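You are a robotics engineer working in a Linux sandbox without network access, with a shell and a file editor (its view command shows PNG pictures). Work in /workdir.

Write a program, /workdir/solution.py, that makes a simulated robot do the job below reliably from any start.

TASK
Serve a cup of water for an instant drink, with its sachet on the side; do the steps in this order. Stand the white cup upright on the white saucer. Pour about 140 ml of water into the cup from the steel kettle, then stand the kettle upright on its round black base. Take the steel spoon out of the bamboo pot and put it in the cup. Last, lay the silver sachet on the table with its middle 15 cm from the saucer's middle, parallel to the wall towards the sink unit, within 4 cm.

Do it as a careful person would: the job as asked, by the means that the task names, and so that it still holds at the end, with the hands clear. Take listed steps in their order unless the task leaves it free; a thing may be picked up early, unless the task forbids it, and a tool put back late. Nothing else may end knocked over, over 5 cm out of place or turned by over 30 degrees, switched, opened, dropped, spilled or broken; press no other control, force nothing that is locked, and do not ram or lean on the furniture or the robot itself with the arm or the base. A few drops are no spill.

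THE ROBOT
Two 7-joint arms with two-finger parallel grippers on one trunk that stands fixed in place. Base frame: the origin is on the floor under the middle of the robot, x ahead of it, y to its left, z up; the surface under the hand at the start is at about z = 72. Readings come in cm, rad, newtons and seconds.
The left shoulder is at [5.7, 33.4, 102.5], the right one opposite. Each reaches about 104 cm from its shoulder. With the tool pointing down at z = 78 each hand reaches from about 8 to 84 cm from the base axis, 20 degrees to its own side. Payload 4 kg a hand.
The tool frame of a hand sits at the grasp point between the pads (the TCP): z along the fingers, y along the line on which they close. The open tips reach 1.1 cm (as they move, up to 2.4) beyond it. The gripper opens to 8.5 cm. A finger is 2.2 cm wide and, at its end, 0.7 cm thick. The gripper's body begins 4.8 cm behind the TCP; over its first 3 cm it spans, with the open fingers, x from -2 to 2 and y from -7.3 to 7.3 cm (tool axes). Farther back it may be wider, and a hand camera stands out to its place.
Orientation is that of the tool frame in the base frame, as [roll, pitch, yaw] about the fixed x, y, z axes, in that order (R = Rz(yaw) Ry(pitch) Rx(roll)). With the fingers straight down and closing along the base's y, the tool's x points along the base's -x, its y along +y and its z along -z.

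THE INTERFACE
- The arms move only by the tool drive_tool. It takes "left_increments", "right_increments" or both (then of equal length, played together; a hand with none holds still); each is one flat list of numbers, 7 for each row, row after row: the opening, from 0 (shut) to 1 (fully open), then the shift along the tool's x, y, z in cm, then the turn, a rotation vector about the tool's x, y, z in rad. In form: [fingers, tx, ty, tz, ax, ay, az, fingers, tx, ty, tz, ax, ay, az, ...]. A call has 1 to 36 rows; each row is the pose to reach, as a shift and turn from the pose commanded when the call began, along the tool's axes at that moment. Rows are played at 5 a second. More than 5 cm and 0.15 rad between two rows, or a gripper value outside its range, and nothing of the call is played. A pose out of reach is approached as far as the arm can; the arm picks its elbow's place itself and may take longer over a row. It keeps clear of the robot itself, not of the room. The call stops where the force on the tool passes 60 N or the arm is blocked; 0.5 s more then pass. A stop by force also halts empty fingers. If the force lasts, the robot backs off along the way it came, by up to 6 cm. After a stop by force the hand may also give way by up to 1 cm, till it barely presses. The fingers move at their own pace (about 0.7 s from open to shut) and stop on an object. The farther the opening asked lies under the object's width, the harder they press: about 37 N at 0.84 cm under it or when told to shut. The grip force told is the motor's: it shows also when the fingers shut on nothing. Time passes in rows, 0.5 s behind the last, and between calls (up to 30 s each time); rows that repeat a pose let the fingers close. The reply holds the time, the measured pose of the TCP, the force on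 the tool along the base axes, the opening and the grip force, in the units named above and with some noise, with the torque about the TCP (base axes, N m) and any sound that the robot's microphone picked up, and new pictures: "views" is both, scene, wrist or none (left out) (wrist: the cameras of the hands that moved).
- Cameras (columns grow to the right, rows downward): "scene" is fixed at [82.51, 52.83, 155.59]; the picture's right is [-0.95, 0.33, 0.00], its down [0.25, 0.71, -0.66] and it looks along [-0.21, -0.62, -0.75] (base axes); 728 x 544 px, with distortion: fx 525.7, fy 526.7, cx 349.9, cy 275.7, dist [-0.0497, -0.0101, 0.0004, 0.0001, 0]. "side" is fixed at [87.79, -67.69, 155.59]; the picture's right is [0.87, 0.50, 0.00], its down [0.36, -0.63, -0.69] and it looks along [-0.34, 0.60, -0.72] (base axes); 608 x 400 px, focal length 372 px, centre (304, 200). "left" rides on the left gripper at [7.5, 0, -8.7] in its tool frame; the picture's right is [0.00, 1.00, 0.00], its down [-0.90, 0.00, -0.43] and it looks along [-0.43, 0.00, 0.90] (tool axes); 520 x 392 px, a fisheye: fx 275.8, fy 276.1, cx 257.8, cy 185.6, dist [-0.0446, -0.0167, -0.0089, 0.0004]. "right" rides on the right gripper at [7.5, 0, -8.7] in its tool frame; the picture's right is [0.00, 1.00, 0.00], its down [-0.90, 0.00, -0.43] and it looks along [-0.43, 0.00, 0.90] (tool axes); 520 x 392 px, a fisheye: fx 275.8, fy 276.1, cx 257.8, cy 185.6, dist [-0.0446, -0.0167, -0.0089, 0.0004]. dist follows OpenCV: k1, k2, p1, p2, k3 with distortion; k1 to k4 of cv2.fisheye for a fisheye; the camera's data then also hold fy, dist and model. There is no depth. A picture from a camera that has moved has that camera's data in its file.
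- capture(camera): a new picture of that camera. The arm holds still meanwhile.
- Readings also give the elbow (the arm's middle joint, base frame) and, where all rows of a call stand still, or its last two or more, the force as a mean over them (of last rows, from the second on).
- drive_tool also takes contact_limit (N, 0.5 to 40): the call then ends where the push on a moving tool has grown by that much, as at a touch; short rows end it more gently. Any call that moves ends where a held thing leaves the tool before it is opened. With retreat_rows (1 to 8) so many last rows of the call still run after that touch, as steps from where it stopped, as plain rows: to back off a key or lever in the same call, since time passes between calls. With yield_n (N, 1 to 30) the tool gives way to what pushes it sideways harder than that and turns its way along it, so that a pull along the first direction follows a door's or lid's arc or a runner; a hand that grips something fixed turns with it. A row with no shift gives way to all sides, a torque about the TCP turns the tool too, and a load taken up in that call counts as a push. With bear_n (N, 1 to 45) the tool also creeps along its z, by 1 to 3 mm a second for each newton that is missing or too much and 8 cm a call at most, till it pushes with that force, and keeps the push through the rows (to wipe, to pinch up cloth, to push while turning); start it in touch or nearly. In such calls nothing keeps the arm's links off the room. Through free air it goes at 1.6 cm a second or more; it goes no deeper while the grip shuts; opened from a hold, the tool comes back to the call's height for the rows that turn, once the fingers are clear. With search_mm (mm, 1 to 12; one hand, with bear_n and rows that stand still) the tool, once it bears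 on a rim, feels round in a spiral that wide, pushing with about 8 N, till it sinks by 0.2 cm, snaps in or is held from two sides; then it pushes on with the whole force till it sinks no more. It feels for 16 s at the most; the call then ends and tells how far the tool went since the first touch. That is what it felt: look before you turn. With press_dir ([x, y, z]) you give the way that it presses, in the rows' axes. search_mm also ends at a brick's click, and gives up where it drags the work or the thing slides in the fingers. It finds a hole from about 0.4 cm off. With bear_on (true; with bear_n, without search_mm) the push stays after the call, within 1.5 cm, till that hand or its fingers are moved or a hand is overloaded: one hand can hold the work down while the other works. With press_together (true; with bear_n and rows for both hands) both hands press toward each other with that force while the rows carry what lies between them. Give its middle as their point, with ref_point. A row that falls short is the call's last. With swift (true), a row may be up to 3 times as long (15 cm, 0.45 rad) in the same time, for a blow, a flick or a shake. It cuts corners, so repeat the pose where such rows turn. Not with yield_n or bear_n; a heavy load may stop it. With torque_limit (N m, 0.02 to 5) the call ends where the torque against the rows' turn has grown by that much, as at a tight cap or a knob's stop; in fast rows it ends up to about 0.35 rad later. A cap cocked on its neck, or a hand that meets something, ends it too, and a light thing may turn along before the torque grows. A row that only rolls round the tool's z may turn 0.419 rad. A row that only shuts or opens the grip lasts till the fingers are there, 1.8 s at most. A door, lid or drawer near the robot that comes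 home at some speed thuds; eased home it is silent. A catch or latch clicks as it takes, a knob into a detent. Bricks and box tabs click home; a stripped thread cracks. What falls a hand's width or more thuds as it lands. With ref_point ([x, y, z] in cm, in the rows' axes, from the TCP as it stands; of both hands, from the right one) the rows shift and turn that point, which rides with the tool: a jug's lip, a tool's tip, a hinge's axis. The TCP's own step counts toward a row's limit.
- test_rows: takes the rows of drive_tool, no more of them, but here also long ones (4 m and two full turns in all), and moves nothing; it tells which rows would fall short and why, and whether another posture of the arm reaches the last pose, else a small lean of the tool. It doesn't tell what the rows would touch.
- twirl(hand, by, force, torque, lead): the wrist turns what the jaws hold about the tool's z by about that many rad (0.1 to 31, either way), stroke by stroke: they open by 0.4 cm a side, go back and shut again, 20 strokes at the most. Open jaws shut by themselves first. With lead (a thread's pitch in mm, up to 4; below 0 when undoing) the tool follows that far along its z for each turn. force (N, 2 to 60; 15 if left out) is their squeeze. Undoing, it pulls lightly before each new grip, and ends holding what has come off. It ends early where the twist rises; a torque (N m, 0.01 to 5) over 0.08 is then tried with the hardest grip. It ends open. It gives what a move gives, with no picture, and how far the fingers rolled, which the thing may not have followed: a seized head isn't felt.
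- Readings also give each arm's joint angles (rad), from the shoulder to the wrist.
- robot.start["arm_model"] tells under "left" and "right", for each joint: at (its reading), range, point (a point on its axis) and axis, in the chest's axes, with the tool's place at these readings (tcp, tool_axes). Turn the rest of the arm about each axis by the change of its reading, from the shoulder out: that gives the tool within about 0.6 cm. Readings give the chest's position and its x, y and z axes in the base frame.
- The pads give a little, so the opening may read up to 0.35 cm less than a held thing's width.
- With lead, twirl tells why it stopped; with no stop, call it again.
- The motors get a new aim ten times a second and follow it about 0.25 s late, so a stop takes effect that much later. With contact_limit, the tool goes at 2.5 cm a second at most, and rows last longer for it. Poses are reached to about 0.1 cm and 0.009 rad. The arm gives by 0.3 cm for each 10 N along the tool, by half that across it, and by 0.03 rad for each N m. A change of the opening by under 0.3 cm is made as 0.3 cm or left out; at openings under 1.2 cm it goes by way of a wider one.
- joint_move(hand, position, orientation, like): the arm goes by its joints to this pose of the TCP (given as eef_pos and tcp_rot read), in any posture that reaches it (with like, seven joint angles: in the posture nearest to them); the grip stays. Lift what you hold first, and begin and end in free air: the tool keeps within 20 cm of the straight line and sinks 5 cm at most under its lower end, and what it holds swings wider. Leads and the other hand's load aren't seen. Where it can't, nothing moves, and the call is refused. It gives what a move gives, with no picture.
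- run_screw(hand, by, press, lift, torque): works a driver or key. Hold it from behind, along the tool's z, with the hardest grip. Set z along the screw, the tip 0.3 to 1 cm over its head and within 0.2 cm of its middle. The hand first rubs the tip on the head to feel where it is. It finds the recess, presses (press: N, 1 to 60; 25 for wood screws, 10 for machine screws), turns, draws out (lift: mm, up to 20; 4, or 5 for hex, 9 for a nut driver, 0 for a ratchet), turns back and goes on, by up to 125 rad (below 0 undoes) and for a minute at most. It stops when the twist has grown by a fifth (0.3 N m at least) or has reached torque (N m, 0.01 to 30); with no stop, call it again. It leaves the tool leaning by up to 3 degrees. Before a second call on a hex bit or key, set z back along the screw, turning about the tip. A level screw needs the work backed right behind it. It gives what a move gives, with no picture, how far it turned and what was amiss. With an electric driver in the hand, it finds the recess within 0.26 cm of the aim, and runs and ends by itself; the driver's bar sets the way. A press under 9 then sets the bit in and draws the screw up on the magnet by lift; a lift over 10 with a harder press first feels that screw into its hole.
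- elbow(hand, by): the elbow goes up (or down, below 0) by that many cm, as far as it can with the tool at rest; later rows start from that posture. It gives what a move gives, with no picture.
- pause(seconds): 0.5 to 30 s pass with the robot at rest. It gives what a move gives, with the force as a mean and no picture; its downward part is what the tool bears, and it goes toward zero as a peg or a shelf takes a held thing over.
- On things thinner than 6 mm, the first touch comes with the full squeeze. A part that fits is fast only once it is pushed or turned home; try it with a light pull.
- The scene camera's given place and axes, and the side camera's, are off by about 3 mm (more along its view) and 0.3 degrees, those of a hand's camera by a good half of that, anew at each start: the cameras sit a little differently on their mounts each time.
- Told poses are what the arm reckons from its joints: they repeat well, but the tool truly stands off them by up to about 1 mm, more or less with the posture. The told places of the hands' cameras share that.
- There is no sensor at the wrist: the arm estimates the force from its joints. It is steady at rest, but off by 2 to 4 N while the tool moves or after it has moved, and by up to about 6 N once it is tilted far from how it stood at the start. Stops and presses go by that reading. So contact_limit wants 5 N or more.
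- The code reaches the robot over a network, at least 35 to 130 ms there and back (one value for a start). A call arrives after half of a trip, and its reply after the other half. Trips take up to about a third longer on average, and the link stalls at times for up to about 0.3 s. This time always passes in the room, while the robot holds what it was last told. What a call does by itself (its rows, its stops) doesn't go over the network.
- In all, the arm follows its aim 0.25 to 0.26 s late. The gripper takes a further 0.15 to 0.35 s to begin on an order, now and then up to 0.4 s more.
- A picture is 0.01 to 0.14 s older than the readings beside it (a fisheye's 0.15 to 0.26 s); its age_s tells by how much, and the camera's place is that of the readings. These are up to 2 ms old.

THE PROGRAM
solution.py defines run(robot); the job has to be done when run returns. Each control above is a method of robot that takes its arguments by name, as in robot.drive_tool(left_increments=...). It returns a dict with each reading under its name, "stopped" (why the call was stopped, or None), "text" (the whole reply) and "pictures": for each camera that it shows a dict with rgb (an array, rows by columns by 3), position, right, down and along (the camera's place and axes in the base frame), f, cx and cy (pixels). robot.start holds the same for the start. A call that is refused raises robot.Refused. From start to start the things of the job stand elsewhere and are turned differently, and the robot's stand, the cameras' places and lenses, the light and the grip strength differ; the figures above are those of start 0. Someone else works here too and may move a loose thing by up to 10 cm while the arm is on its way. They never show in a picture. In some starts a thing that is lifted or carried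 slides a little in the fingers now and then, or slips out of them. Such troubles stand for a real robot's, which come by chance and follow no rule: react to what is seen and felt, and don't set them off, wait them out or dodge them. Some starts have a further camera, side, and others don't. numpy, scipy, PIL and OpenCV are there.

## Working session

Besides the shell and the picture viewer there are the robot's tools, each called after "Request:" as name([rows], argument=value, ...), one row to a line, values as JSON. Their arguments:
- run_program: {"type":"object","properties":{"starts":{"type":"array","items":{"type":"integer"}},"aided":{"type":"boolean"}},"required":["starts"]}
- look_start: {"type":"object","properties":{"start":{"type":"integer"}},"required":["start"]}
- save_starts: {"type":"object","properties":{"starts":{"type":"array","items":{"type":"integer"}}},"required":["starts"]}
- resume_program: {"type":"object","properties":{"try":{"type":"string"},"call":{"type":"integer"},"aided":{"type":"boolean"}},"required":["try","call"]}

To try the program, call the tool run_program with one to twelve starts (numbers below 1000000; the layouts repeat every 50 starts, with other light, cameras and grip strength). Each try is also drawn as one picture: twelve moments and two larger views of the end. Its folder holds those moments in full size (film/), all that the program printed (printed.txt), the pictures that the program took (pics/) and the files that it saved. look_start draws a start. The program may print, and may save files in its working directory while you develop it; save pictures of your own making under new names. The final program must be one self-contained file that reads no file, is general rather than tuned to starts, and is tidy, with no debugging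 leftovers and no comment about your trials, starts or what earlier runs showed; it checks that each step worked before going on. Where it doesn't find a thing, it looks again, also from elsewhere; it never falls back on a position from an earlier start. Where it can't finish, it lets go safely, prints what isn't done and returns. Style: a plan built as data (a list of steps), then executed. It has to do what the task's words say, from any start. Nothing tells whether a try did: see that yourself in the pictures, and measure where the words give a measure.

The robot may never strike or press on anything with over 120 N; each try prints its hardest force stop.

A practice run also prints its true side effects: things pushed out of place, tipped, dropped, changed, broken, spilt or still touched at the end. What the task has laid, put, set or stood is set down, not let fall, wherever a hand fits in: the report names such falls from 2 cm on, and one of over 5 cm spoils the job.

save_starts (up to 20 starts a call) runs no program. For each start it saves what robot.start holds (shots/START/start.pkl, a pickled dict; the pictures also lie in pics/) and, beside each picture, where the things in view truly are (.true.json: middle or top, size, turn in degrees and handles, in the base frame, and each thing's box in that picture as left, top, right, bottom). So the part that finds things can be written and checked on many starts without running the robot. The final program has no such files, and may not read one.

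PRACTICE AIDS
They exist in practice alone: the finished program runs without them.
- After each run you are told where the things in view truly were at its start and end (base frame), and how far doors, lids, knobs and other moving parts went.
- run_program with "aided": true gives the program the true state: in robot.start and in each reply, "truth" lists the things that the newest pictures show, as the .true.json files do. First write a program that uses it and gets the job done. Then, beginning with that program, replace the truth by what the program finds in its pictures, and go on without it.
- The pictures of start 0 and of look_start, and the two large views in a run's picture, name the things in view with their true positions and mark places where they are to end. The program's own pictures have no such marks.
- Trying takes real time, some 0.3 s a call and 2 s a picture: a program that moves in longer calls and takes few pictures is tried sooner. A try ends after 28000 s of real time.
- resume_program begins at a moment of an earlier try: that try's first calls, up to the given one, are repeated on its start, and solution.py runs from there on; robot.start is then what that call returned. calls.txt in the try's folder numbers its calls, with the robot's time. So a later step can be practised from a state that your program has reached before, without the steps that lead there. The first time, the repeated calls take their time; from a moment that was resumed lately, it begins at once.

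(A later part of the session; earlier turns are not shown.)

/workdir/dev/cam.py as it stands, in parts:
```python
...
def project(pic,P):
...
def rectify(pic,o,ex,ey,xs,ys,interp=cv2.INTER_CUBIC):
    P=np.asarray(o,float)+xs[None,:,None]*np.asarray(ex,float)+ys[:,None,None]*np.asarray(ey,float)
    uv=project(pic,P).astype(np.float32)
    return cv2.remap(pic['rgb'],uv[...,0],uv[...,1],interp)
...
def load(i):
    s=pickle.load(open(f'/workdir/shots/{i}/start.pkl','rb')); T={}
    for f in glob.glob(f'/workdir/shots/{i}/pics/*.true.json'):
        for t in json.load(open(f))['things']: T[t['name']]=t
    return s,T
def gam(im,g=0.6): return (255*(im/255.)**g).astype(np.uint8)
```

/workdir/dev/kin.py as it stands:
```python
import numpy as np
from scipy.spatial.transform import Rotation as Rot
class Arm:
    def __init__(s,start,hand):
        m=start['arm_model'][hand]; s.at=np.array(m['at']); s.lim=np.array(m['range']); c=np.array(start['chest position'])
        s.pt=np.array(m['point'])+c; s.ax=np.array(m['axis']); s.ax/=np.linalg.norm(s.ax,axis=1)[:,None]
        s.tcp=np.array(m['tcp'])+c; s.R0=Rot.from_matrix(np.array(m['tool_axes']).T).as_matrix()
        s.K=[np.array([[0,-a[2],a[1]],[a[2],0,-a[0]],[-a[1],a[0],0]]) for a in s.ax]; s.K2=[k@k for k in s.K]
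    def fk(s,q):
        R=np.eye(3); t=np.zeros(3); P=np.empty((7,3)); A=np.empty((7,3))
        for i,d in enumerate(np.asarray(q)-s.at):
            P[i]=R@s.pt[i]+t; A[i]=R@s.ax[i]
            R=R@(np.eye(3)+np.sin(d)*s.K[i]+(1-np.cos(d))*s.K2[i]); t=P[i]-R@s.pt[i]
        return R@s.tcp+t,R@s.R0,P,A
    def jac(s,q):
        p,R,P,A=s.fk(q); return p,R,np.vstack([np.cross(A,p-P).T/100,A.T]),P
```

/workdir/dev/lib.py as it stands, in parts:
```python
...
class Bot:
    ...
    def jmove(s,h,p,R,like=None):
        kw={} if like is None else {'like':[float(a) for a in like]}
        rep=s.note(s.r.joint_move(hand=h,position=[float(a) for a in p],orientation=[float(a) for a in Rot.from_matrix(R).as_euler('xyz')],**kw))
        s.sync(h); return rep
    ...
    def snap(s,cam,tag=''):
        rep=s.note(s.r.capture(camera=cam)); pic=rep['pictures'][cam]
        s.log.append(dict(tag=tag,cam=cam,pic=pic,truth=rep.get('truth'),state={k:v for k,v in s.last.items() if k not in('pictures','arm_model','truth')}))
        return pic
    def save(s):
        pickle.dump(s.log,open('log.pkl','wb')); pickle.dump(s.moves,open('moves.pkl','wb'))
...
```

View /workdir/pics/layouts.png

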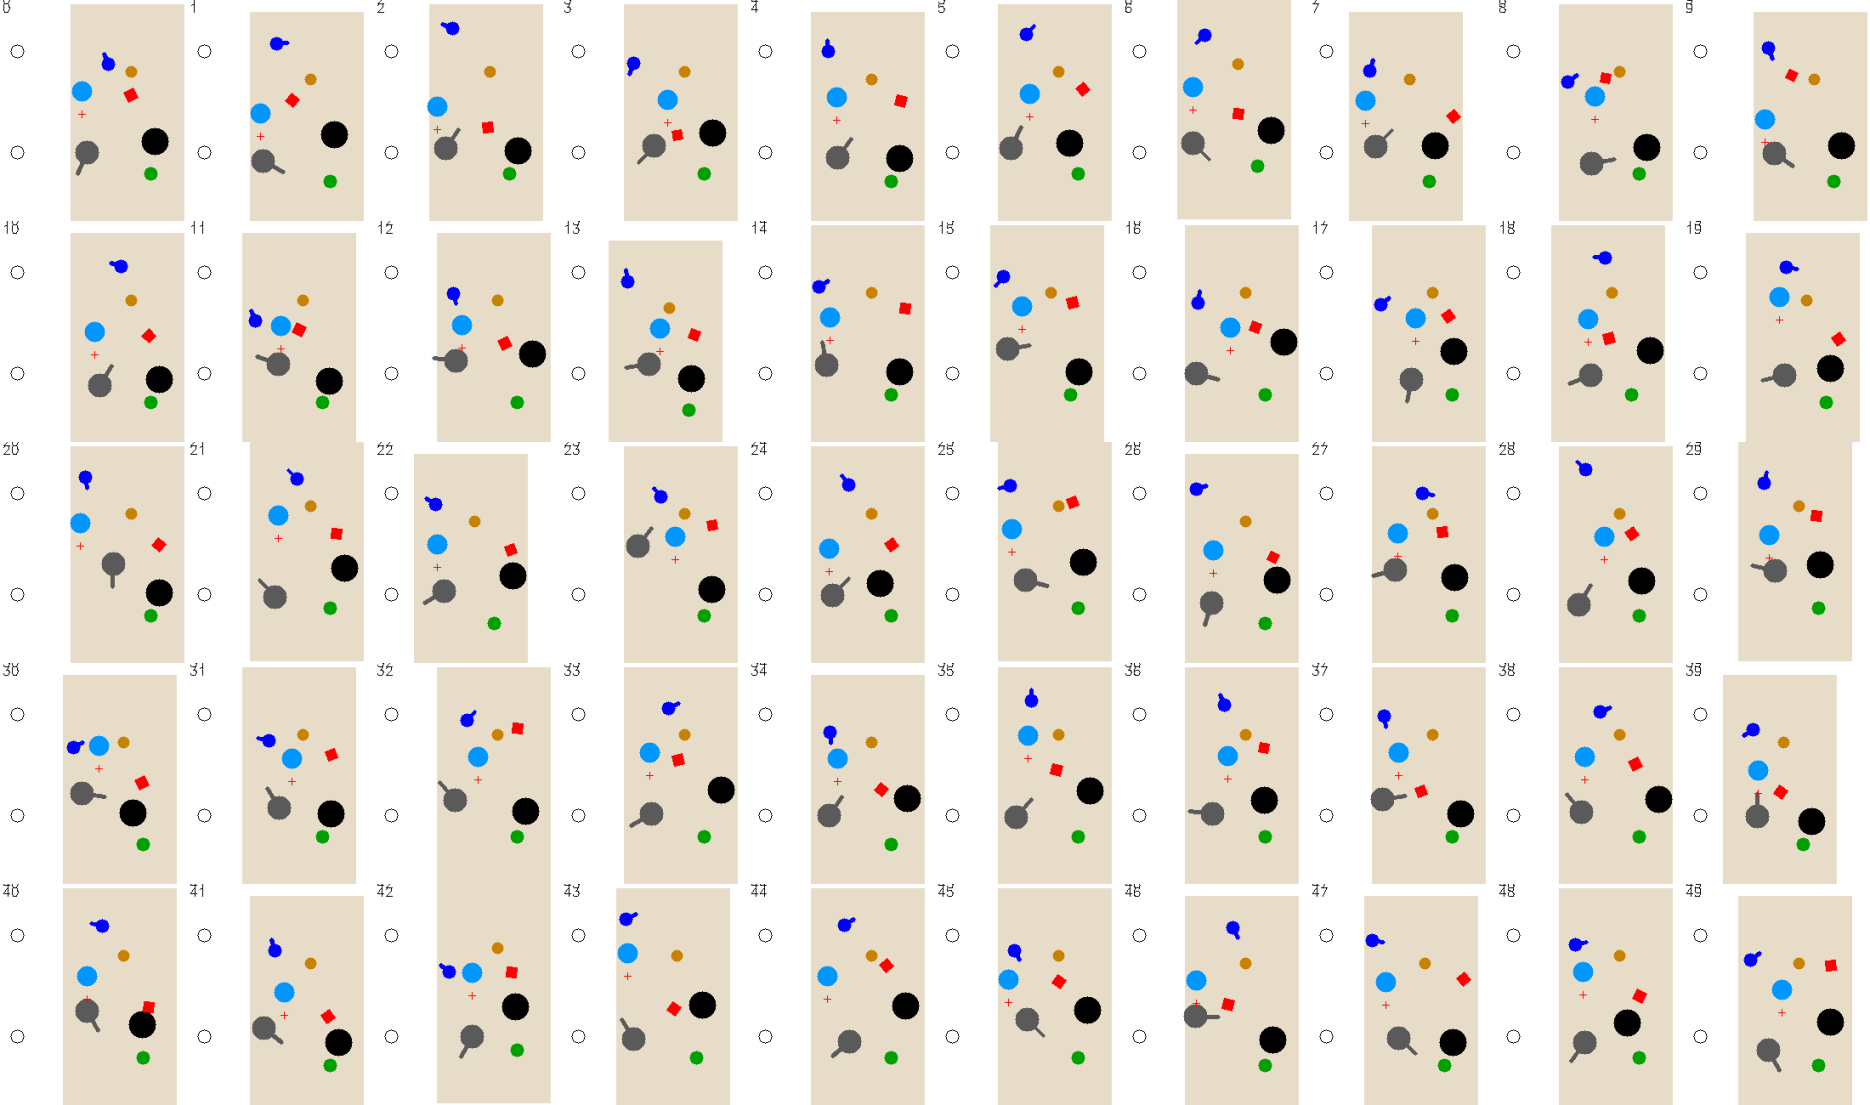

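```bash
cd /workdir; python3 - <<'E'
import sys; sys.path.insert(0,'/workdir/dev')
from cam import *
ims=[]
for i in range(60):
    s,T=load(i)
    t=T['pale worktable top']; t=t.get('top',t.get('centre'))
    best=0
    for c in('scene','side'):
        p=s['pictures'][c]; uv=project(p,[[t[0]+20,t[1]+y,125] for y in range(-70,70,10)]); h,w=p['rgb'].shape[:2]
        n=((uv[:,0]>0)&(uv[:,0]<w)&(uv[:,1]>0)&(uv[:,1]<h)).sum()
        if n>6: ims.append((n,i,c,p,t))
ims.sort(key=lambda a:-a[0]); out=[]
for n,i,c,p,t in ims[:4]:
    im=gam(p['rgb'],0.8)[:,:,::-1].copy(); print(n,i,c,p['position'],t)
    for z,col in((122,(0,0,255)),):
        uv=project(p,[[t[0]+36.75,t[1]-72,z],[t[0]+36.75,t[1]+72,z],[t[0]+16,t[1]+72,z],[t[0]+16,t[1]-72,z]])
        #cv2.polylines(im,[np.int32(uv)],True,col,1)
    out.append(cv2.resize(im,(728,500)))
cv2.imwrite('pics/a.png',np.vstack([np.hstack(out[:2]),np.hstack(out[2:])]))
E
```

```text
14 15 side [ 84.77 125.49 214.21] [67.7, -9.0, 72.0]
14 16 scene [ 86.5   68.62 137.9 ] [72.7, -9.0, 72.0]
14 27 side [105.38 140.64 177.27] [72.7, -9.0, 72.0]
14 43 scene [ 87.72  75.88 147.59] [67.7, -9.0, 72.0]
```

View /workdir/pics/a.png

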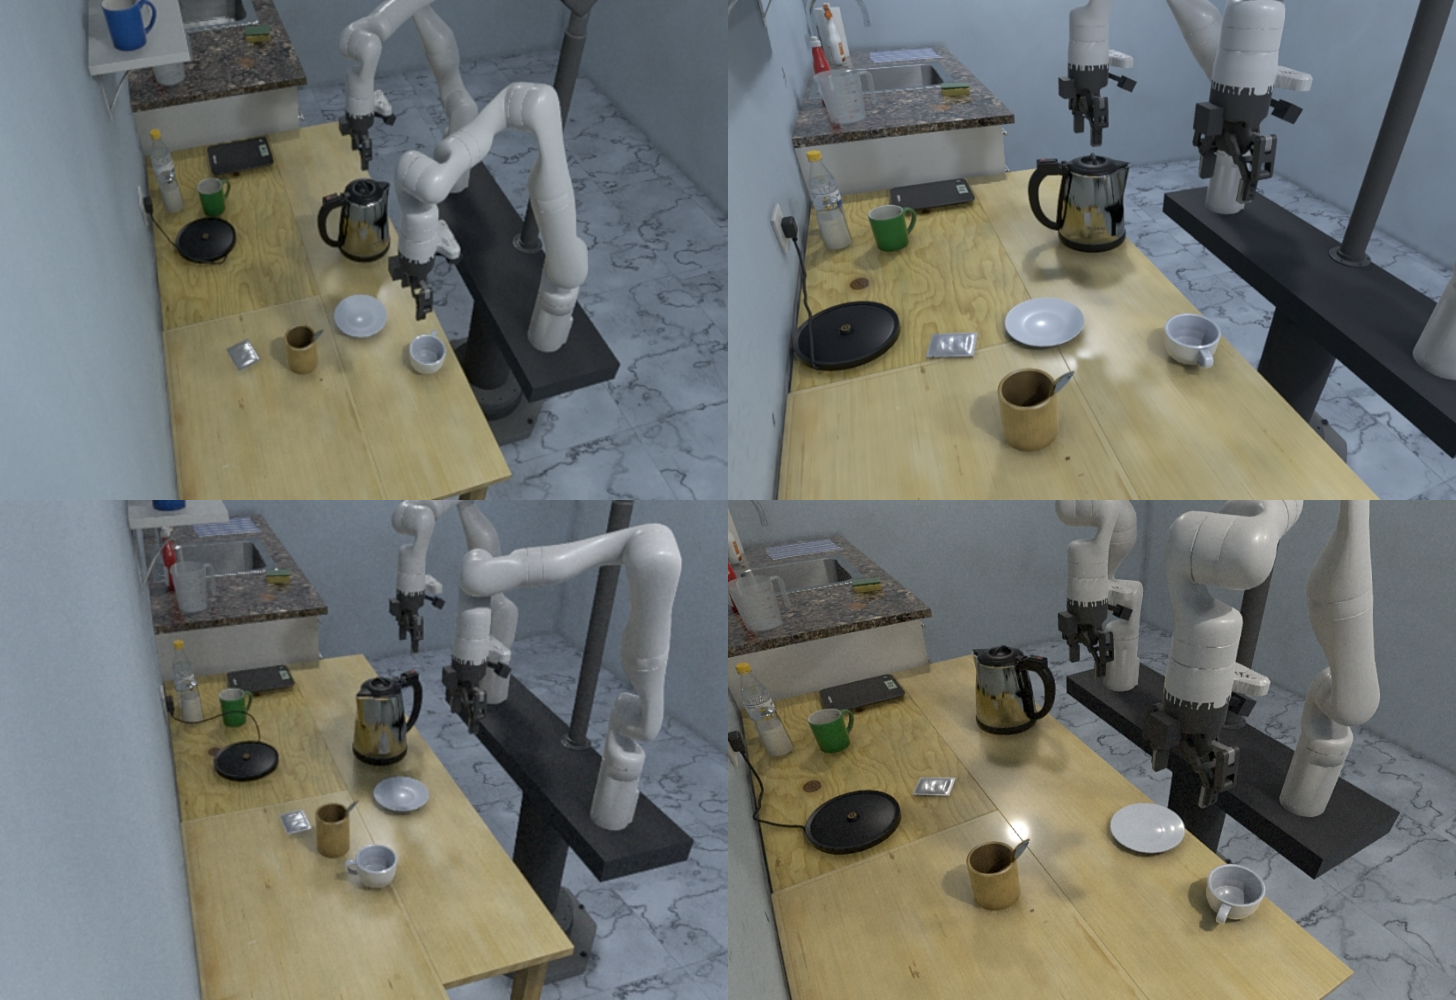

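```bash
cd /workdir; cat > dev/e12.py <<'E'
def run(robot):
    b=Bot(robot); np.set_printoptions(precision=2,suppress=True,linewidth=200)
    a=Arm(robot.start,'right')
    def jgo(q1,n):
        q0=np.array(b.last['right_joint angles'])
        for i in range(1,n+1):
            q=q0+(np.array(q1)-q0)*i/n; p,R=a.fk(q)[:2]; t=b.last['clock']; t0=time.time()
            try:
                rep=b.jmove('right',p,R,q); print(n,i,'dt %.1f real %.1f'%(rep['clock']-t,time.time()-t0),np.array(rep['right_joint angles'])-q,np.array(rep['right_eef_pos'])-p,rep['stopped'],rep['text'].split('chest axes')[1][62:200])
            except robot.Refused as e: print(n,i,'refused',str(e)[:250]); return
    home=b.last['right_joint angles']
    flip=[-0.3,0.45,-0.66,1.44,-2.6,-1.4,-0.7]
    jgo(flip,1); jgo(flip,3); jgo([-0.3,0.45,-0.66,1.44,-2.6,-1.4,2.2],1); jgo([0.1,0.55,-1.2,1.44,-2.3,-1.4,-2],1)
    jgo([-0.9,1.2,-1.3,1.3,-2.5,-1.6,0.],1); jgo([-0.9,1.2,-1.3,1.3,-2.5,-1.6,0.],2)
    jgo([-0.7,1.2,-1.5,1.3,-2.5,-1.6,0.],1)
    b.snap('scene'); b.snap('side'); b.save()
E
cat dev/lib.py dev/kin.py dev/e12.py > solution.py
```

```text
(no output)
```

Request:
run_program(starts=[0])

```text
start 0: the program ran to its end; ended at 46 s after 12 calls; force stops 2, the hardest at 77 N; side effects: none; picture: runs/016_start0/film.png
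truly, at the start (base frame, cm): cup middle [64.8, 25.8, 75.0], turned 114.0 degrees; saucer middle [48.3, 7.2, 72.9], turned -90.0 degrees; electric kettle middle [49.8, -36.2, 82.9], turned -114.0 degrees; kettle base top [95.8, -25.8, 73.6], turned 162.0 degrees; spoon middle [78.7, 21.1, 79.9], turned 142.0 degrees; drink sachet middle [80.5, 3.9, 72.5], turned -63.0 degrees; pale worktable top top [77.7, -9.0, 72.0], turned -90.0 degrees; kettle lid middle [51.2, -33.0, 92.6], turned to -0.0 degrees (shut 0.0, open 78.0); kettle switch middle [46.8, -42.7, 93.7], turned to 0.0 degrees (shut 0.0, open 14.0)
truly, at the end (base frame, cm): cup middle [64.8, 25.8, 75.0], turned 114.0 degrees; saucer middle [48.3, 7.2, 72.9], turned -90.0 degrees; electric kettle middle [49.8, -42.6, 82.9], turned -119.0 degrees; kettle base top [95.8, -25.8, 73.6], turned 162.0 degrees; spoon middle [78.7, 21.1, 79.9], turned 142.0 degrees; drink sachet middle [80.5, 3.9, 72.5], turned -63.0 degrees; pale worktable top top [77.7, -9.0, 72.0], turned -90.0 degrees; kettle lid middle [51.5, -39.6, 92.6], turned to -0.0 degrees (shut 0.0, open 78.0); kettle switch middle [46.4, -48.9, 93.7], turned to 0.0 degrees (shut 0.0, open 14.0)
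truly, parts that move: kettle lid turns from 0 (shut) to 78 (open) degrees: -0 at the start, -0 to -0 on the way, -0 at the end; kettle switch turns from 0 (shut) to 14 (open) degrees: 0 at the start, 0 to 0 on the way, 0 at the end
1 1 dt 12.8 real 9.2 [ 0.01 -0.01  0.03  0.   -0.02  0.01  0.02] [ 0.04 -0.07 -0.04] None 
3 1 dt 0.8 real 1.1 [ 0.   -0.    0.01  0.   -0.01  0.    0.01] [ 0.01 -0.02 -0.02] None 
3 2 dt 0.7 real 0.5 [ 0.01 -0.01  0.02  0.   -0.01  0.01  0.01] [ 0.03 -0.04 -0.02] None 
3 3 dt 0.8 real 0.5 [ 0.01 -0.01  0.03  0.   -0.02  0.01  0.02] [ 0.04 -0.05 -0.04] None 
1 1 dt 9.1 real 6.2 [-0.02  0.01 -0.03  0.    0.02 -0.01 -0.02] [0.01 0.03 0.02] None 
1 1 dt 12.7 real 8.2 [ 0.02 -0.03  0.06  0.   -0.04  0.03  0.03] [ 0.01 -0.01  0.01] None 
1 1 dt 5.3 real 5.2 [ 0.2  -0.2   0.03 -0.01  0.01 -0.   -0.3 ] [2.72 6.1  6.46] stopped (right hand): the force on the tool passed its limit at 73 N (the readings are from after the stop); the commanded pose is now the measured one .0002, 1.0]]
stops so far: 1, the hardest at 73 N
stopped (right hand): the force on the tool passed its limit at 73 N (the readings are f
2 1 dt 1.1 real 2.8 [ 0.03 -0.07 -0.01 -0.    0.01 -0.01 -0.02] [0.81 0.98 2.72] None 1.0]]
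stops so far: 1, the hardest at 73 N
2 2 dt 1.0 real 1.9 [ 0.13 -0.18  0.01 -0.    0.03 -0.01 -0.15] [2.56 3.16 6.11] stopped (right hand): the force on the tool passed its limit at 77 N (the readings are from after the stop); the commanded pose is now the measured one .0002, 1.0]]
stops so far: 2, the hardest at 77 N
stopped (right hand): the force on the tool passed its limit at 77 N (the readings are f
1 1 dt 1.7 real 3.6 [ 0.   -0.02  0.02  0.   -0.02  0.01  0.01] [-0.04  0.08  0.11] None 1.0]]
stops so far: 2, the hardest at 77 N
```

```bash
mkdir -p /workdir/src; cd /workdir
cat > src/a_geometry.py <<'E'
"""Serve a cup of water on its saucer, with a spoon in it and a drink sachet beside it.

Lengths are in cm and angles in rad. A pose is a pair (place, rotation matrix) in the base frame.
"""
from collections import namedtuple

import cv2
import numpy as np
from scipy.optimize import least_squares
from scipy.spatial.transform import Rotation

TABLE = 72.0
UP = np.array([0.0, 0.0, 1.0])
DEG = np.pi / 180


class Trouble(Exception):
    """A step could not go on as planned."""


# ---------------------------------------------------------------- geometry

def unit(v):
    return np.asarray(v, float) / np.linalg.norm(v)


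def toward(heading):
    return np.array([np.cos(heading), np.sin(heading), 0.0])


def heading_of(v):
    return np.arctan2(v[1], v[0])


def wrap(angle):
    return (angle + np.pi) % (2 * np.pi) - np.pi


def apart(a, b):
    return np.hypot(a[0] - b[0], a[1] - b[1])


def turn(vector):
    return Rotation.from_rotvec(vector).as_matrix()


def turn_vector(matrix):
    return Rotation.from_matrix(matrix).as_rotvec()


def frame(z, x):
    """The rotation with this z axis, and its x axis as near to x as it can be."""
    z = unit(z)
    x = unit(x - np.dot(x, z) * z)
    return np.column_stack([x, np.cross(z, x), z])


def compose(a, b):
    return a[0] + a[1] @ b[0], a[1] @ b[1]


def inverse(pose):
    return -pose[1].T @ pose[0], pose[1].T


def raised(pose, height):
    return pose[0] + height * UP, pose[1]


def backed(pose, length):
    return pose[0] - length * pose[1][:, 2], pose[1]


def steps_between(a, b, shift, angle):
    return max(1, int(np.ceil(max(np.linalg.norm(b[0] - a[0]) / shift,
                                  np.linalg.norm(turn_vector(a[1].T @ b[1])) / angle) - 1e-6)))


def between(a, b, count):
    """Even steps from pose a, which is left out, to pose b."""
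    parts = np.arange(1, count + 1)[:, None] / count
    return list(zip(a[0] + parts * (b[0] - a[0]), a[1] @ turn(parts * turn_vector(a[1].T @ b[1]))))


E
cat > src/b_arms.py <<'E'
# ---------------------------------------------------------------- arms

OPEN = 8.5
CAMERA = (np.array([7.5, 0.0, -8.7]), frame([-0.43, 0.0, 0.903], np.array([1.0, 0.0, 0.0])))
# Balls (x, y, z, radius) round the gripper's body, its camera and the wrist, in the tool frame.
WRIST_BALLS = np.array([[0, 0, -7.5, 2.9], [0, 0, -11.5, 4.3], [0, 0, -16, 4.7], [0, 0, -21, 4.7],
                        [0, 0, -26, 4.9], [0, 0, -31, 5.3], [7.3, 0, -10.2, 2.7], [-5, 0, -11, 2.5],
                        [6, 2.2, -17.5, 2.6], [6, -2.2, -17.5, 2.6]])
# Upright cylinders (x, y, radius, top) round the robot's own stand.
STAND = [(0, 0, 4, 200), (6, 33, 5.5, 108), (6, -33, 5.5, 108)] + [(4, y, 13, 74) for y in range(-36, 37, 9)]
# Each arm keeps to one side of its straight wrist. On the negative side the right wrist has room to pour.
WRIST_BEND = {'left': (0.25, 2.04), 'right': (-2.04, -0.25)}
HOME = {'left': np.array([-0.1, 0.25, -1.0, 1.5, 0.3, 1.5, 2.0]),
        'right': np.array([-0.4, 0.3, -0.7, 1.5, -2.8, -1.5, -0.9])}

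Way = namedtuple('Way', 'cost poses label', defaults=[None])


def finger_balls(opening):
    half = opening / 2
    side = [[0, half + 0.4, 0.6, 1.2], [0, half + 0.8, -1.5, 1.4], [0, half + 1.4, -3.8, 1.7],
            [0, 3.6 + 0.35 * half, -6.5, 2.1]]
    return np.vstack([side, np.multiply(side, [1, -1, 1, 1])])


class Chain:
    """Kinematics of one arm, for many postures at once."""

    def __init__(self, start, name):
        model, chest = start['arm_model'][name], np.array(start['chest position'])
        self.zero = np.array(model['at'])
        self.points = np.array(model['point']) + chest
        self.axes = np.array([unit(axis) for axis in model['axis']])
        self.tcp = np.array(model['tcp']) + chest
        self.tool = Rotation.from_matrix(np.transpose(model['tool_axes'])).as_matrix()
        self.low, self.high = np.array(model['range']).T
        self.low[[1, 3]] = -0.6, 0.25
        self.low[5], self.high[5] = WRIST_BEND[name]

    def forward(self, q):
        """Tool places and rotations, and the joints' points and axes."""
        rot, shift = np.tile(np.eye(3), (len(q), 1, 1)), np.zeros((len(q), 3))
        points, axes = np.empty((len(q), 7, 3)), np.empty((len(q), 7, 3))
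        for i in range(7):
            points[:, i], axes[:, i] = rot @ self.points[i] + shift, rot @ self.axes[i]
            rot = rot @ turn(np.outer(q[:, i] - self.zero[i], self.axes[i]))
            shift = points[:, i] - rot @ self.points[i]
        return rot @ self.tcp + shift, rot @ self.tool, points, axes

    def approach(self, q, place, rot, rounds):
        """Least-motion steps toward a pose, as the arm's controller takes them; also the miss in cm."""
        for left in range(rounds, -1, -1):
            at, facing, points, axes = self.forward(q)
            error = np.hstack([(place - at) / 100, turn_vector(rot @ facing.transpose(0, 2, 1))])
            if not left:
                return q, np.linalg.norm(error * [100, 100, 100, 30, 30, 30], axis=1)
            jac = np.concatenate([np.cross(axes, at[:, None] - points) / 100, axes], 2)
            for _ in range(2):
                gram = jac.transpose(0, 2, 1) @ jac + 2e-4 * np.eye(6)
                step = (jac @ np.linalg.solve(gram, error[..., None]))[..., 0]
                jac[((q <= self.low) & (step < 0)) | ((q >= self.high) & (step > 0))] = 0
            q = np.clip(q + step / np.maximum(1, np.abs(step).max(1, keepdims=True) / 0.4), self.low, self.high)

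    def balls(self, q, on_tool):
        """Centres and radii of balls round the arm (the upper arm's come first) and round on_tool."""
        at, facing, points, _ = self.forward(q)
        parts = np.linspace(0, 1, 5)[None, :, None]
        shoulder, elbow, wrist = (points[:, i, None] for i in (1, 3, 5))
        links = [(shoulder + parts * (elbow - shoulder))[:, 2:], (elbow + parts * (wrist - elbow))[:, 1:4]]
        tool = at[:, None] + on_tool[:, :3] @ facing.transpose(0, 2, 1)
        return np.concatenate(links + [tool], 1), np.r_[[5.5] * 3, [5.0] * 3, on_tool[:, 3]]


class Hand:
    """One arm with its gripper and camera: plans ways through the room and drives along them."""

    def __init__(self, robot, name, readings, room):
        self.robot, self.name, self.readings, self.room = robot, name, readings, room
        self.chain = Chain(robot.start, name)
        self.random = np.random.default_rng(0)
        self.other = None
        self.load = np.zeros((0, 4))
        self.asked = OPEN
        self.aim = self.pose

    def read(self, what):
        return np.array(self.readings[f'{self.name}_{what}'], float)

    @property
    def pose(self):
        return self.read('eef_pos'), Rotation.from_euler('xyz', self.read('tcp_rot')).as_matrix()

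    @property
    def joints(self):
        return self.read('joint angles')

    @property
    def opening(self):
        return float(self.read('opening'))

    def call(self, control, **arguments):
        reply = getattr(self.robot, control)(**arguments)
        self.readings.update(reply)
        return reply

    def look(self):
        return Picture(self.call('capture', camera=self.name)['pictures'][self.name])

    def wait(self, seconds):
        self.call('pause', seconds=float(seconds))

    # planning

    def clearance(self, q, near=(), opening=OPEN, load=None):
        """The least gap to the room and the rest of the robot; fingers and load may touch what is named in near."""
        load = self.load if load is None else load
        centres, radii = self.chain.balls(q, np.vstack([WRIST_BALLS, finger_balls(opening), load]))
        body = 6 + len(WRIST_BALLS)

        def gap_to(posts, part):
            x, y, radius, top = np.array(posts, float).T
            c = centres[:, part, None]
            side, above = np.hypot(c[..., 0] - x, c[..., 1] - y) - radius, c[..., 2] - top
            gap = np.hypot(np.maximum(side, 0), np.maximum(above, 0)) + np.minimum(np.maximum(side, above), 0)
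            return (gap - radii[part, None]).min((1, 2))

        gaps = [gap_to(STAND, slice(3, None)) - 1, (self.room.wall - centres[..., 0] - radii).min(1),
                (centres[..., 2] - radii)[:, :body if near else None].min(1) - TABLE]
        for name, posts in self.room.posts().items():
            gaps.append(gap_to(posts, slice(0, body if name in near else None)))
        theirs, sizes = self.other.chain.balls(self.other.joints[None],
                                               np.vstack([WRIST_BALLS, finger_balls(OPEN), self.other.load]))
        squares = (centres ** 2).sum(2)[..., None] + (theirs[0] ** 2).sum(1) - 2 * centres @ theirs[0].T
        gaps.append((np.sqrt(np.maximum(squares, 0)) - radii[:, None] - sizes).min((1, 2)) - 3)
        return np.min(gaps, 0)

    def rate(self, q, paths, **room):
        """Follow paths (as many poses each) from the postures q: the cost of each, infinite if it can't be done."""
        counts = [max(steps_between(path[i], path[i + 1], 6, 0.25) for path in paths) for i in range(len(paths[0]) - 1)]
        fine = [[path[0]] + [pose for i, n in enumerate(counts) for pose in between(path[i], path[i + 1], n)]
                for path in paths]
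        each = len(q) // len(paths)
        miss, gap, margin = np.zeros(len(q)), np.full(len(q), np.inf), np.full(len(q), np.inf)
        for poses in zip(*fine):
            place, rot = (np.repeat(part, each, 0) for part in zip(*poses))
            q, error = self.chain.approach(q, place, rot, 3)
            miss, gap = np.maximum(miss, error), np.minimum(gap, self.clearance(q, **room))
            margin = np.minimum(margin, np.minimum(q - self.chain.low, self.chain.high - q).min(1))
        cost = 0.5 * np.maximum(0, 3 - gap) ** 2 + 25 * np.maximum(0, 0.3 - margin) ** 2
        return np.where((miss < 0.3) & (gap > 0.2), cost, np.inf)

    def rank(self, ways, **room):
        """Triples (cost, way, first posture) of the ways that the arm can follow, the best first."""
        tries = max(8, 240 // len(ways))
        seeds = HOME[self.name] + self.random.normal(0, 1, (len(ways), tries, 7)) * [0.5, 0.5, 0.7, 0.3, 0.5, 0.3, 1.5]
        seeds[:, 0] = self.joints
        place, rot = (np.repeat(part, tries, 0) for part in zip(*(way.poses[0] for way in ways)))
        q = self.chain.approach(np.clip(seeds.reshape(-1, 7), self.chain.low, self.chain.high), place, rot, 25)[0]
        cost = self.rate(q, [way.poses for way in ways], **room) + np.repeat([way.cost for way in ways], tries)
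        cost += 0.25 * np.linalg.norm(q - self.joints, axis=1)
        return [(cost[i], ways[i // tries], q[i]) for i in np.argsort(cost) if np.isfinite(cost[i])]

    def route(self, goal):
        """Postures that lead to the goal along clear straight lines in joint space, or None."""
        start = self.joints
        need = min(2.0, self.clearance(np.array([start, goal])).min() - 0.3)
        parts = np.linspace(0, 1, 16)[:, None]
        spread = self.random.normal(0, 1, (150, 7)) * self.random.uniform(0.1, 0.7, (150, 1))
        vias = np.clip((start + goal) / 2 + spread, self.chain.low + 0.1, self.chain.high - 0.1)
        vias = sorted(vias, key=lambda via: np.linalg.norm(via - start) + np.linalg.norm(goal - via))
        for via in [(start + goal) / 2] + vias:
            line = np.vstack([start + parts * (via - start), via + parts * (goal - via)])
            if self.clearance(line).min() > need:
                return [via, goal]
        return None

    def begin(self, ways, **room):
        """Go by the joints to the first pose of the best way, and return that way."""
        for _, way, q in self.rank(ways, **room)[:6]:
            route = self.route(q)
            if route:
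                self.travel(route)
                self.follow([way.poses[0]])
                return way
        raise Trouble(f'the {self.name} arm finds no clear way')

    def choose(self, ways, **room):
        """The best of the ways that lead on from the present pose."""
        costs = self.rate(np.tile(self.joints, (len(ways), 1)), [[self.aim] + way.poses for way in ways], **room)
        costs += [way.cost for way in ways]
        if not np.isfinite(costs.min()):
            raise Trouble(f'the {self.name} arm finds no clear way on')
        return ways[int(np.argmin(costs))]

    # moving

    def set_joints(self, q):
        place, rot = (part[0] for part in self.chain.forward(q[None])[:2])
        reply = self.call('joint_move', hand=self.name, position=place.tolist(), like=q.tolist(),
                          orientation=Rotation.from_matrix(rot).as_euler('xyz').tolist())
        self.aim = self.pose
        if reply['stopped']:
            raise Trouble(f'the {self.name} arm was stopped on its way')

    def travel(self, route):
        """Drive the tool along the route if the arm would keep near its postures, else move the joints themselves."""
        ends = [self.joints] + route
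        line = np.vstack([np.linspace(a, b, 2 + int(np.abs(b - a).max() / 0.05))[1:] for a, b in zip(ends, route)])
        poses, kept = list(zip(*self.chain.forward(line)[:2])), [self.aim]
        for pose, then in zip(poses, poses[1:]):
            if steps_between(kept[-1], then, 4.5, 0.14) > 1:
                kept.append(pose)
        kept = kept[1:] + poses[-1:]
        track = [self.joints[None]]
        for pose in kept:
            track.append(self.chain.approach(track[-1], *pose, 4)[0])
        track = np.vstack(track)
        if (np.abs(track[-1] - route[-1]).max() < 0.7 and np.abs(np.diff(track, axis=0)).max() < 0.4
                and self.clearance(track).min() > min(1.5, self.clearance(line).min() - 0.3)):
            self.follow(kept, 4.6, 0.145)
            route = route[-1:]
        for goal in route:
            change = np.abs(goal - self.joints).max()
            if change > 0.15:
                for q in np.linspace(self.joints, goal, 2 + int(change))[1:]:
                    self.set_joints(q)

    def drive(self, rows, **options):
        """Play rows (pose, opening) in one call. Returns why it stopped, or None."""
        to_tool, numbers = inverse(self.aim), []
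        for pose, opening in rows:
            shift, rot = compose(to_tool, pose)
            numbers += [min(1.0, max(0.0, opening / OPEN)), *shift, *turn_vector(rot)]
        stopped = self.call('drive_tool', **{f'{self.name}_increments': [float(n) for n in numbers]}, **options)['stopped']
        self.aim, self.asked = rows[-1]
        if stopped or steps_between(self.aim, self.pose, 1.2, 0.15) > 1:
            self.aim = self.pose
            return stopped or 'fell short'
        return None

    def rows(self, poses, shift, angle, opening=None):
        opening = self.asked if opening is None else opening
        return [(pose, opening) for a, b in zip([self.aim] + poses, poses)
                for pose in between(a, b, steps_between(a, b, shift, angle))]

    def follow(self, poses, shift=3.0, angle=0.1, opening=None, **options):
        """Move the tool through the poses, in steps of at most shift and angle."""
        rows = self.rows(poses, shift, angle, opening)
        for first in range(0, len(rows), 36):
            stopped = self.drive(rows[first:first + 36], **options)
            if stopped:
                raise Trouble(f'{self.name} hand: {stopped}')

    def feel(self, pose, shift=0.4, limit=6, opening=None):
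        """Move gently toward the pose; True if something was touched on the way."""
        return bool(self.drive(self.rows([pose], shift, 0.04, opening)[:36], contact_limit=limit))

    def grip(self, opening):
        self.drive([(self.aim, opening)])

    def go_home(self):
        route = self.route(HOME[self.name])
        if not route:
            raise Trouble(f'the {self.name} arm finds no clear way home')
        self.travel(route)


E
python3 - <<'E'
import pickle,numpy as np
exec(open('/workdir/src/a_geometry.py').read()+open('/workdir/src/b_arms.py').read())
np.set_printoptions(precision=2,suppress=True,linewidth=200)
for i in (0,1,7,13):
    s=pickle.load(open(f'/workdir/shots/{i}/start.pkl','rb'))
    for h in HOME:
        c=Chain(s,h); p,R,P,A=c.forward(HOME[h][None]); print(i,h,s[h+'_eef_pos'],s[h+'_joint angles'],p,R[0][:,0],R[0][:,2],P[0,3])
E
```

```text
0 left [46.15, 28.58, 110.88] [-0.592, 0.368, -1.033, 1.386, 0.314, 1.562, 2.728] [[ 37.04  11.38 110.65]] [-0.97 -0.23 -0.08] [ 0.07  0.05 -1.  ] [ 15.75  34.79 143.38]
0 right [44.19, -12.64, 106.11] [0.038, 0.368, -0.658, 1.436, 0.225, 1.412, 2.443] [[ 45.06 -33.48 107.46]] [-0.84  0.54 -0.06] [-0.04 -0.17 -0.99] [ 16.81 -38.34 142.8 ]
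1 left [42.11, 18.47, 111.45] [0.056, 0.204, -0.414, 1.428, 0.082, 1.527, 2.677] [[ 37.04  11.42 110.64]] [-0.97 -0.23 -0.08] [ 0.07  0.05 -1.  ] [ 15.75  34.82 143.37]
1 right [44.31, -12.0, 111.2] [0.126, 0.349, -0.567, 1.276, 0.185, 1.569, 2.477] [[ 45.07 -33.45 107.44]] [-0.84  0.54 -0.06] [-0.04 -0.17 -0.99] [ 16.81 -38.31 142.79]
7 left [51.17, 18.31, 104.89] [-0.077, 0.478, -0.641, 1.321, 0.281, 1.433, 2.592] [[ 37.05  11.41 110.66]] [-0.97 -0.23 -0.08] [ 0.07  0.05 -1.  ] [ 15.75  34.8  143.4 ]
7 right [41.71, -19.41, 109.04] [-0.297, 0.26, -0.859, 1.51, 0.197, 1.461, 2.574] [[ 45.08 -33.47 107.47]] [-0.84  0.54 -0.06] [-0.04 -0.17 -0.99] [ 16.83 -38.33 142.8 ]
13 left [43.28, 15.45, 107.35] [-0.155, 0.351, -0.845, 1.466, 0.262, 1.443, 2.449] [[ 37.03  11.42 110.64]] [-0.97 -0.23 -0.08] [ 0.07  0.05 -1.  ] [ 15.74  34.82 143.38]
13 right [49.74, -21.81, 105.83] [-0.37, 0.536, -1.056, 1.374, 0.463, 1.494, 2.485] [[ 45.07 -33.44 107.46]] [-0.84  0.54 -0.06] [-0.04 -0.17 -0.99] [ 16.8  -38.32 142.8 ]
```

```bash
cd /workdir; python3 - <<'E'
import sys; sys.path.insert(0,'/workdir/dev')
from cam import *
np.set_printoptions(precision=1,suppress=True)
def ray(p,u,v):
    h,w=p['rgb'].shape[:2]; u*=w/728; v*=h/500
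    return np.array(p['along'])+np.array(p['right'])*(u-p['cx'])/p['f']+np.array(p['down'])*(v-p['cy'])/p['f']
for i,wall,a,b in((15,104.45,(90,68),(191,55)),(27,109.45,(128,20),(229,14))):
    s,T=load(i); p=s['pictures']['side']; o=np.array(p['position'])
    d=ray(p,*a); A=o+d*(wall-o[0])/d[0]; d=ray(p,*b); B=o+d*(A[2]-o[2])/d[2]; print(A,B,wall-B[0])
E
```

```text
[104.5 -13.1 142.3] [ 83.1 -12.3 142.3] 21.32258385703159
[109.5  18.3 149. ] [ 92.4  19.4 149. ] 17.062287470849384
```

```bash
cd /workdir; python3 - <<'E'
import sys; sys.path.insert(0,'/workdir/dev')
from cam import *
L=pickle.load(open('runs/015_start19/log.pkl','rb'))
c=np.array([58.9,17.2,72.5])-1.35*np.array([np.cos(-0.192),np.sin(-0.192),0])
out=[]
for tag in ['empty','56/90','60/90','62/90','64/90','cup']:
    p=[l for l in L if l['tag']==tag][0]['pic']
    o=np.array(p['position']); d=c+[0,0,3.5]-o; D=np.linalg.norm(d); d/=D; ex=np.cross(d,[0,0,1]); ex/=np.linalg.norm(ex); ey=np.cross(d,ex)
    xs=np.linspace(-6,6,480); im=rectify(p,c+[0,0,3.5],ex,ey,xs,xs); im=np.clip(im*1.6,0,255).astype(np.uint8)
    for r,z,col in((4.7,6,(255,0,0)),(4.25,6,(255,0,0)),(4.1,4.5,(255,255,0)),(3.85,3,(0,255,0)),(3.2,1.5,(0,255,255))):
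        a=np.linspace(0,6.283,36); P=c+np.c_[r*np.cos(a),r*np.sin(a),0*a+z]-o; P=P*(D/(P@d))[:,None]
        for u,v in zip(P@ex,P@ey): cv2.circle(im,(int(240+u*40),int(240+v*40)),1,col,-1)
    out.append(im[:,:,::-1])
cv2.imwrite('pics/a.png',np.vstack([np.hstack(out[:3]),np.hstack(out[3:])]))
E
```

```text
(no output)
```

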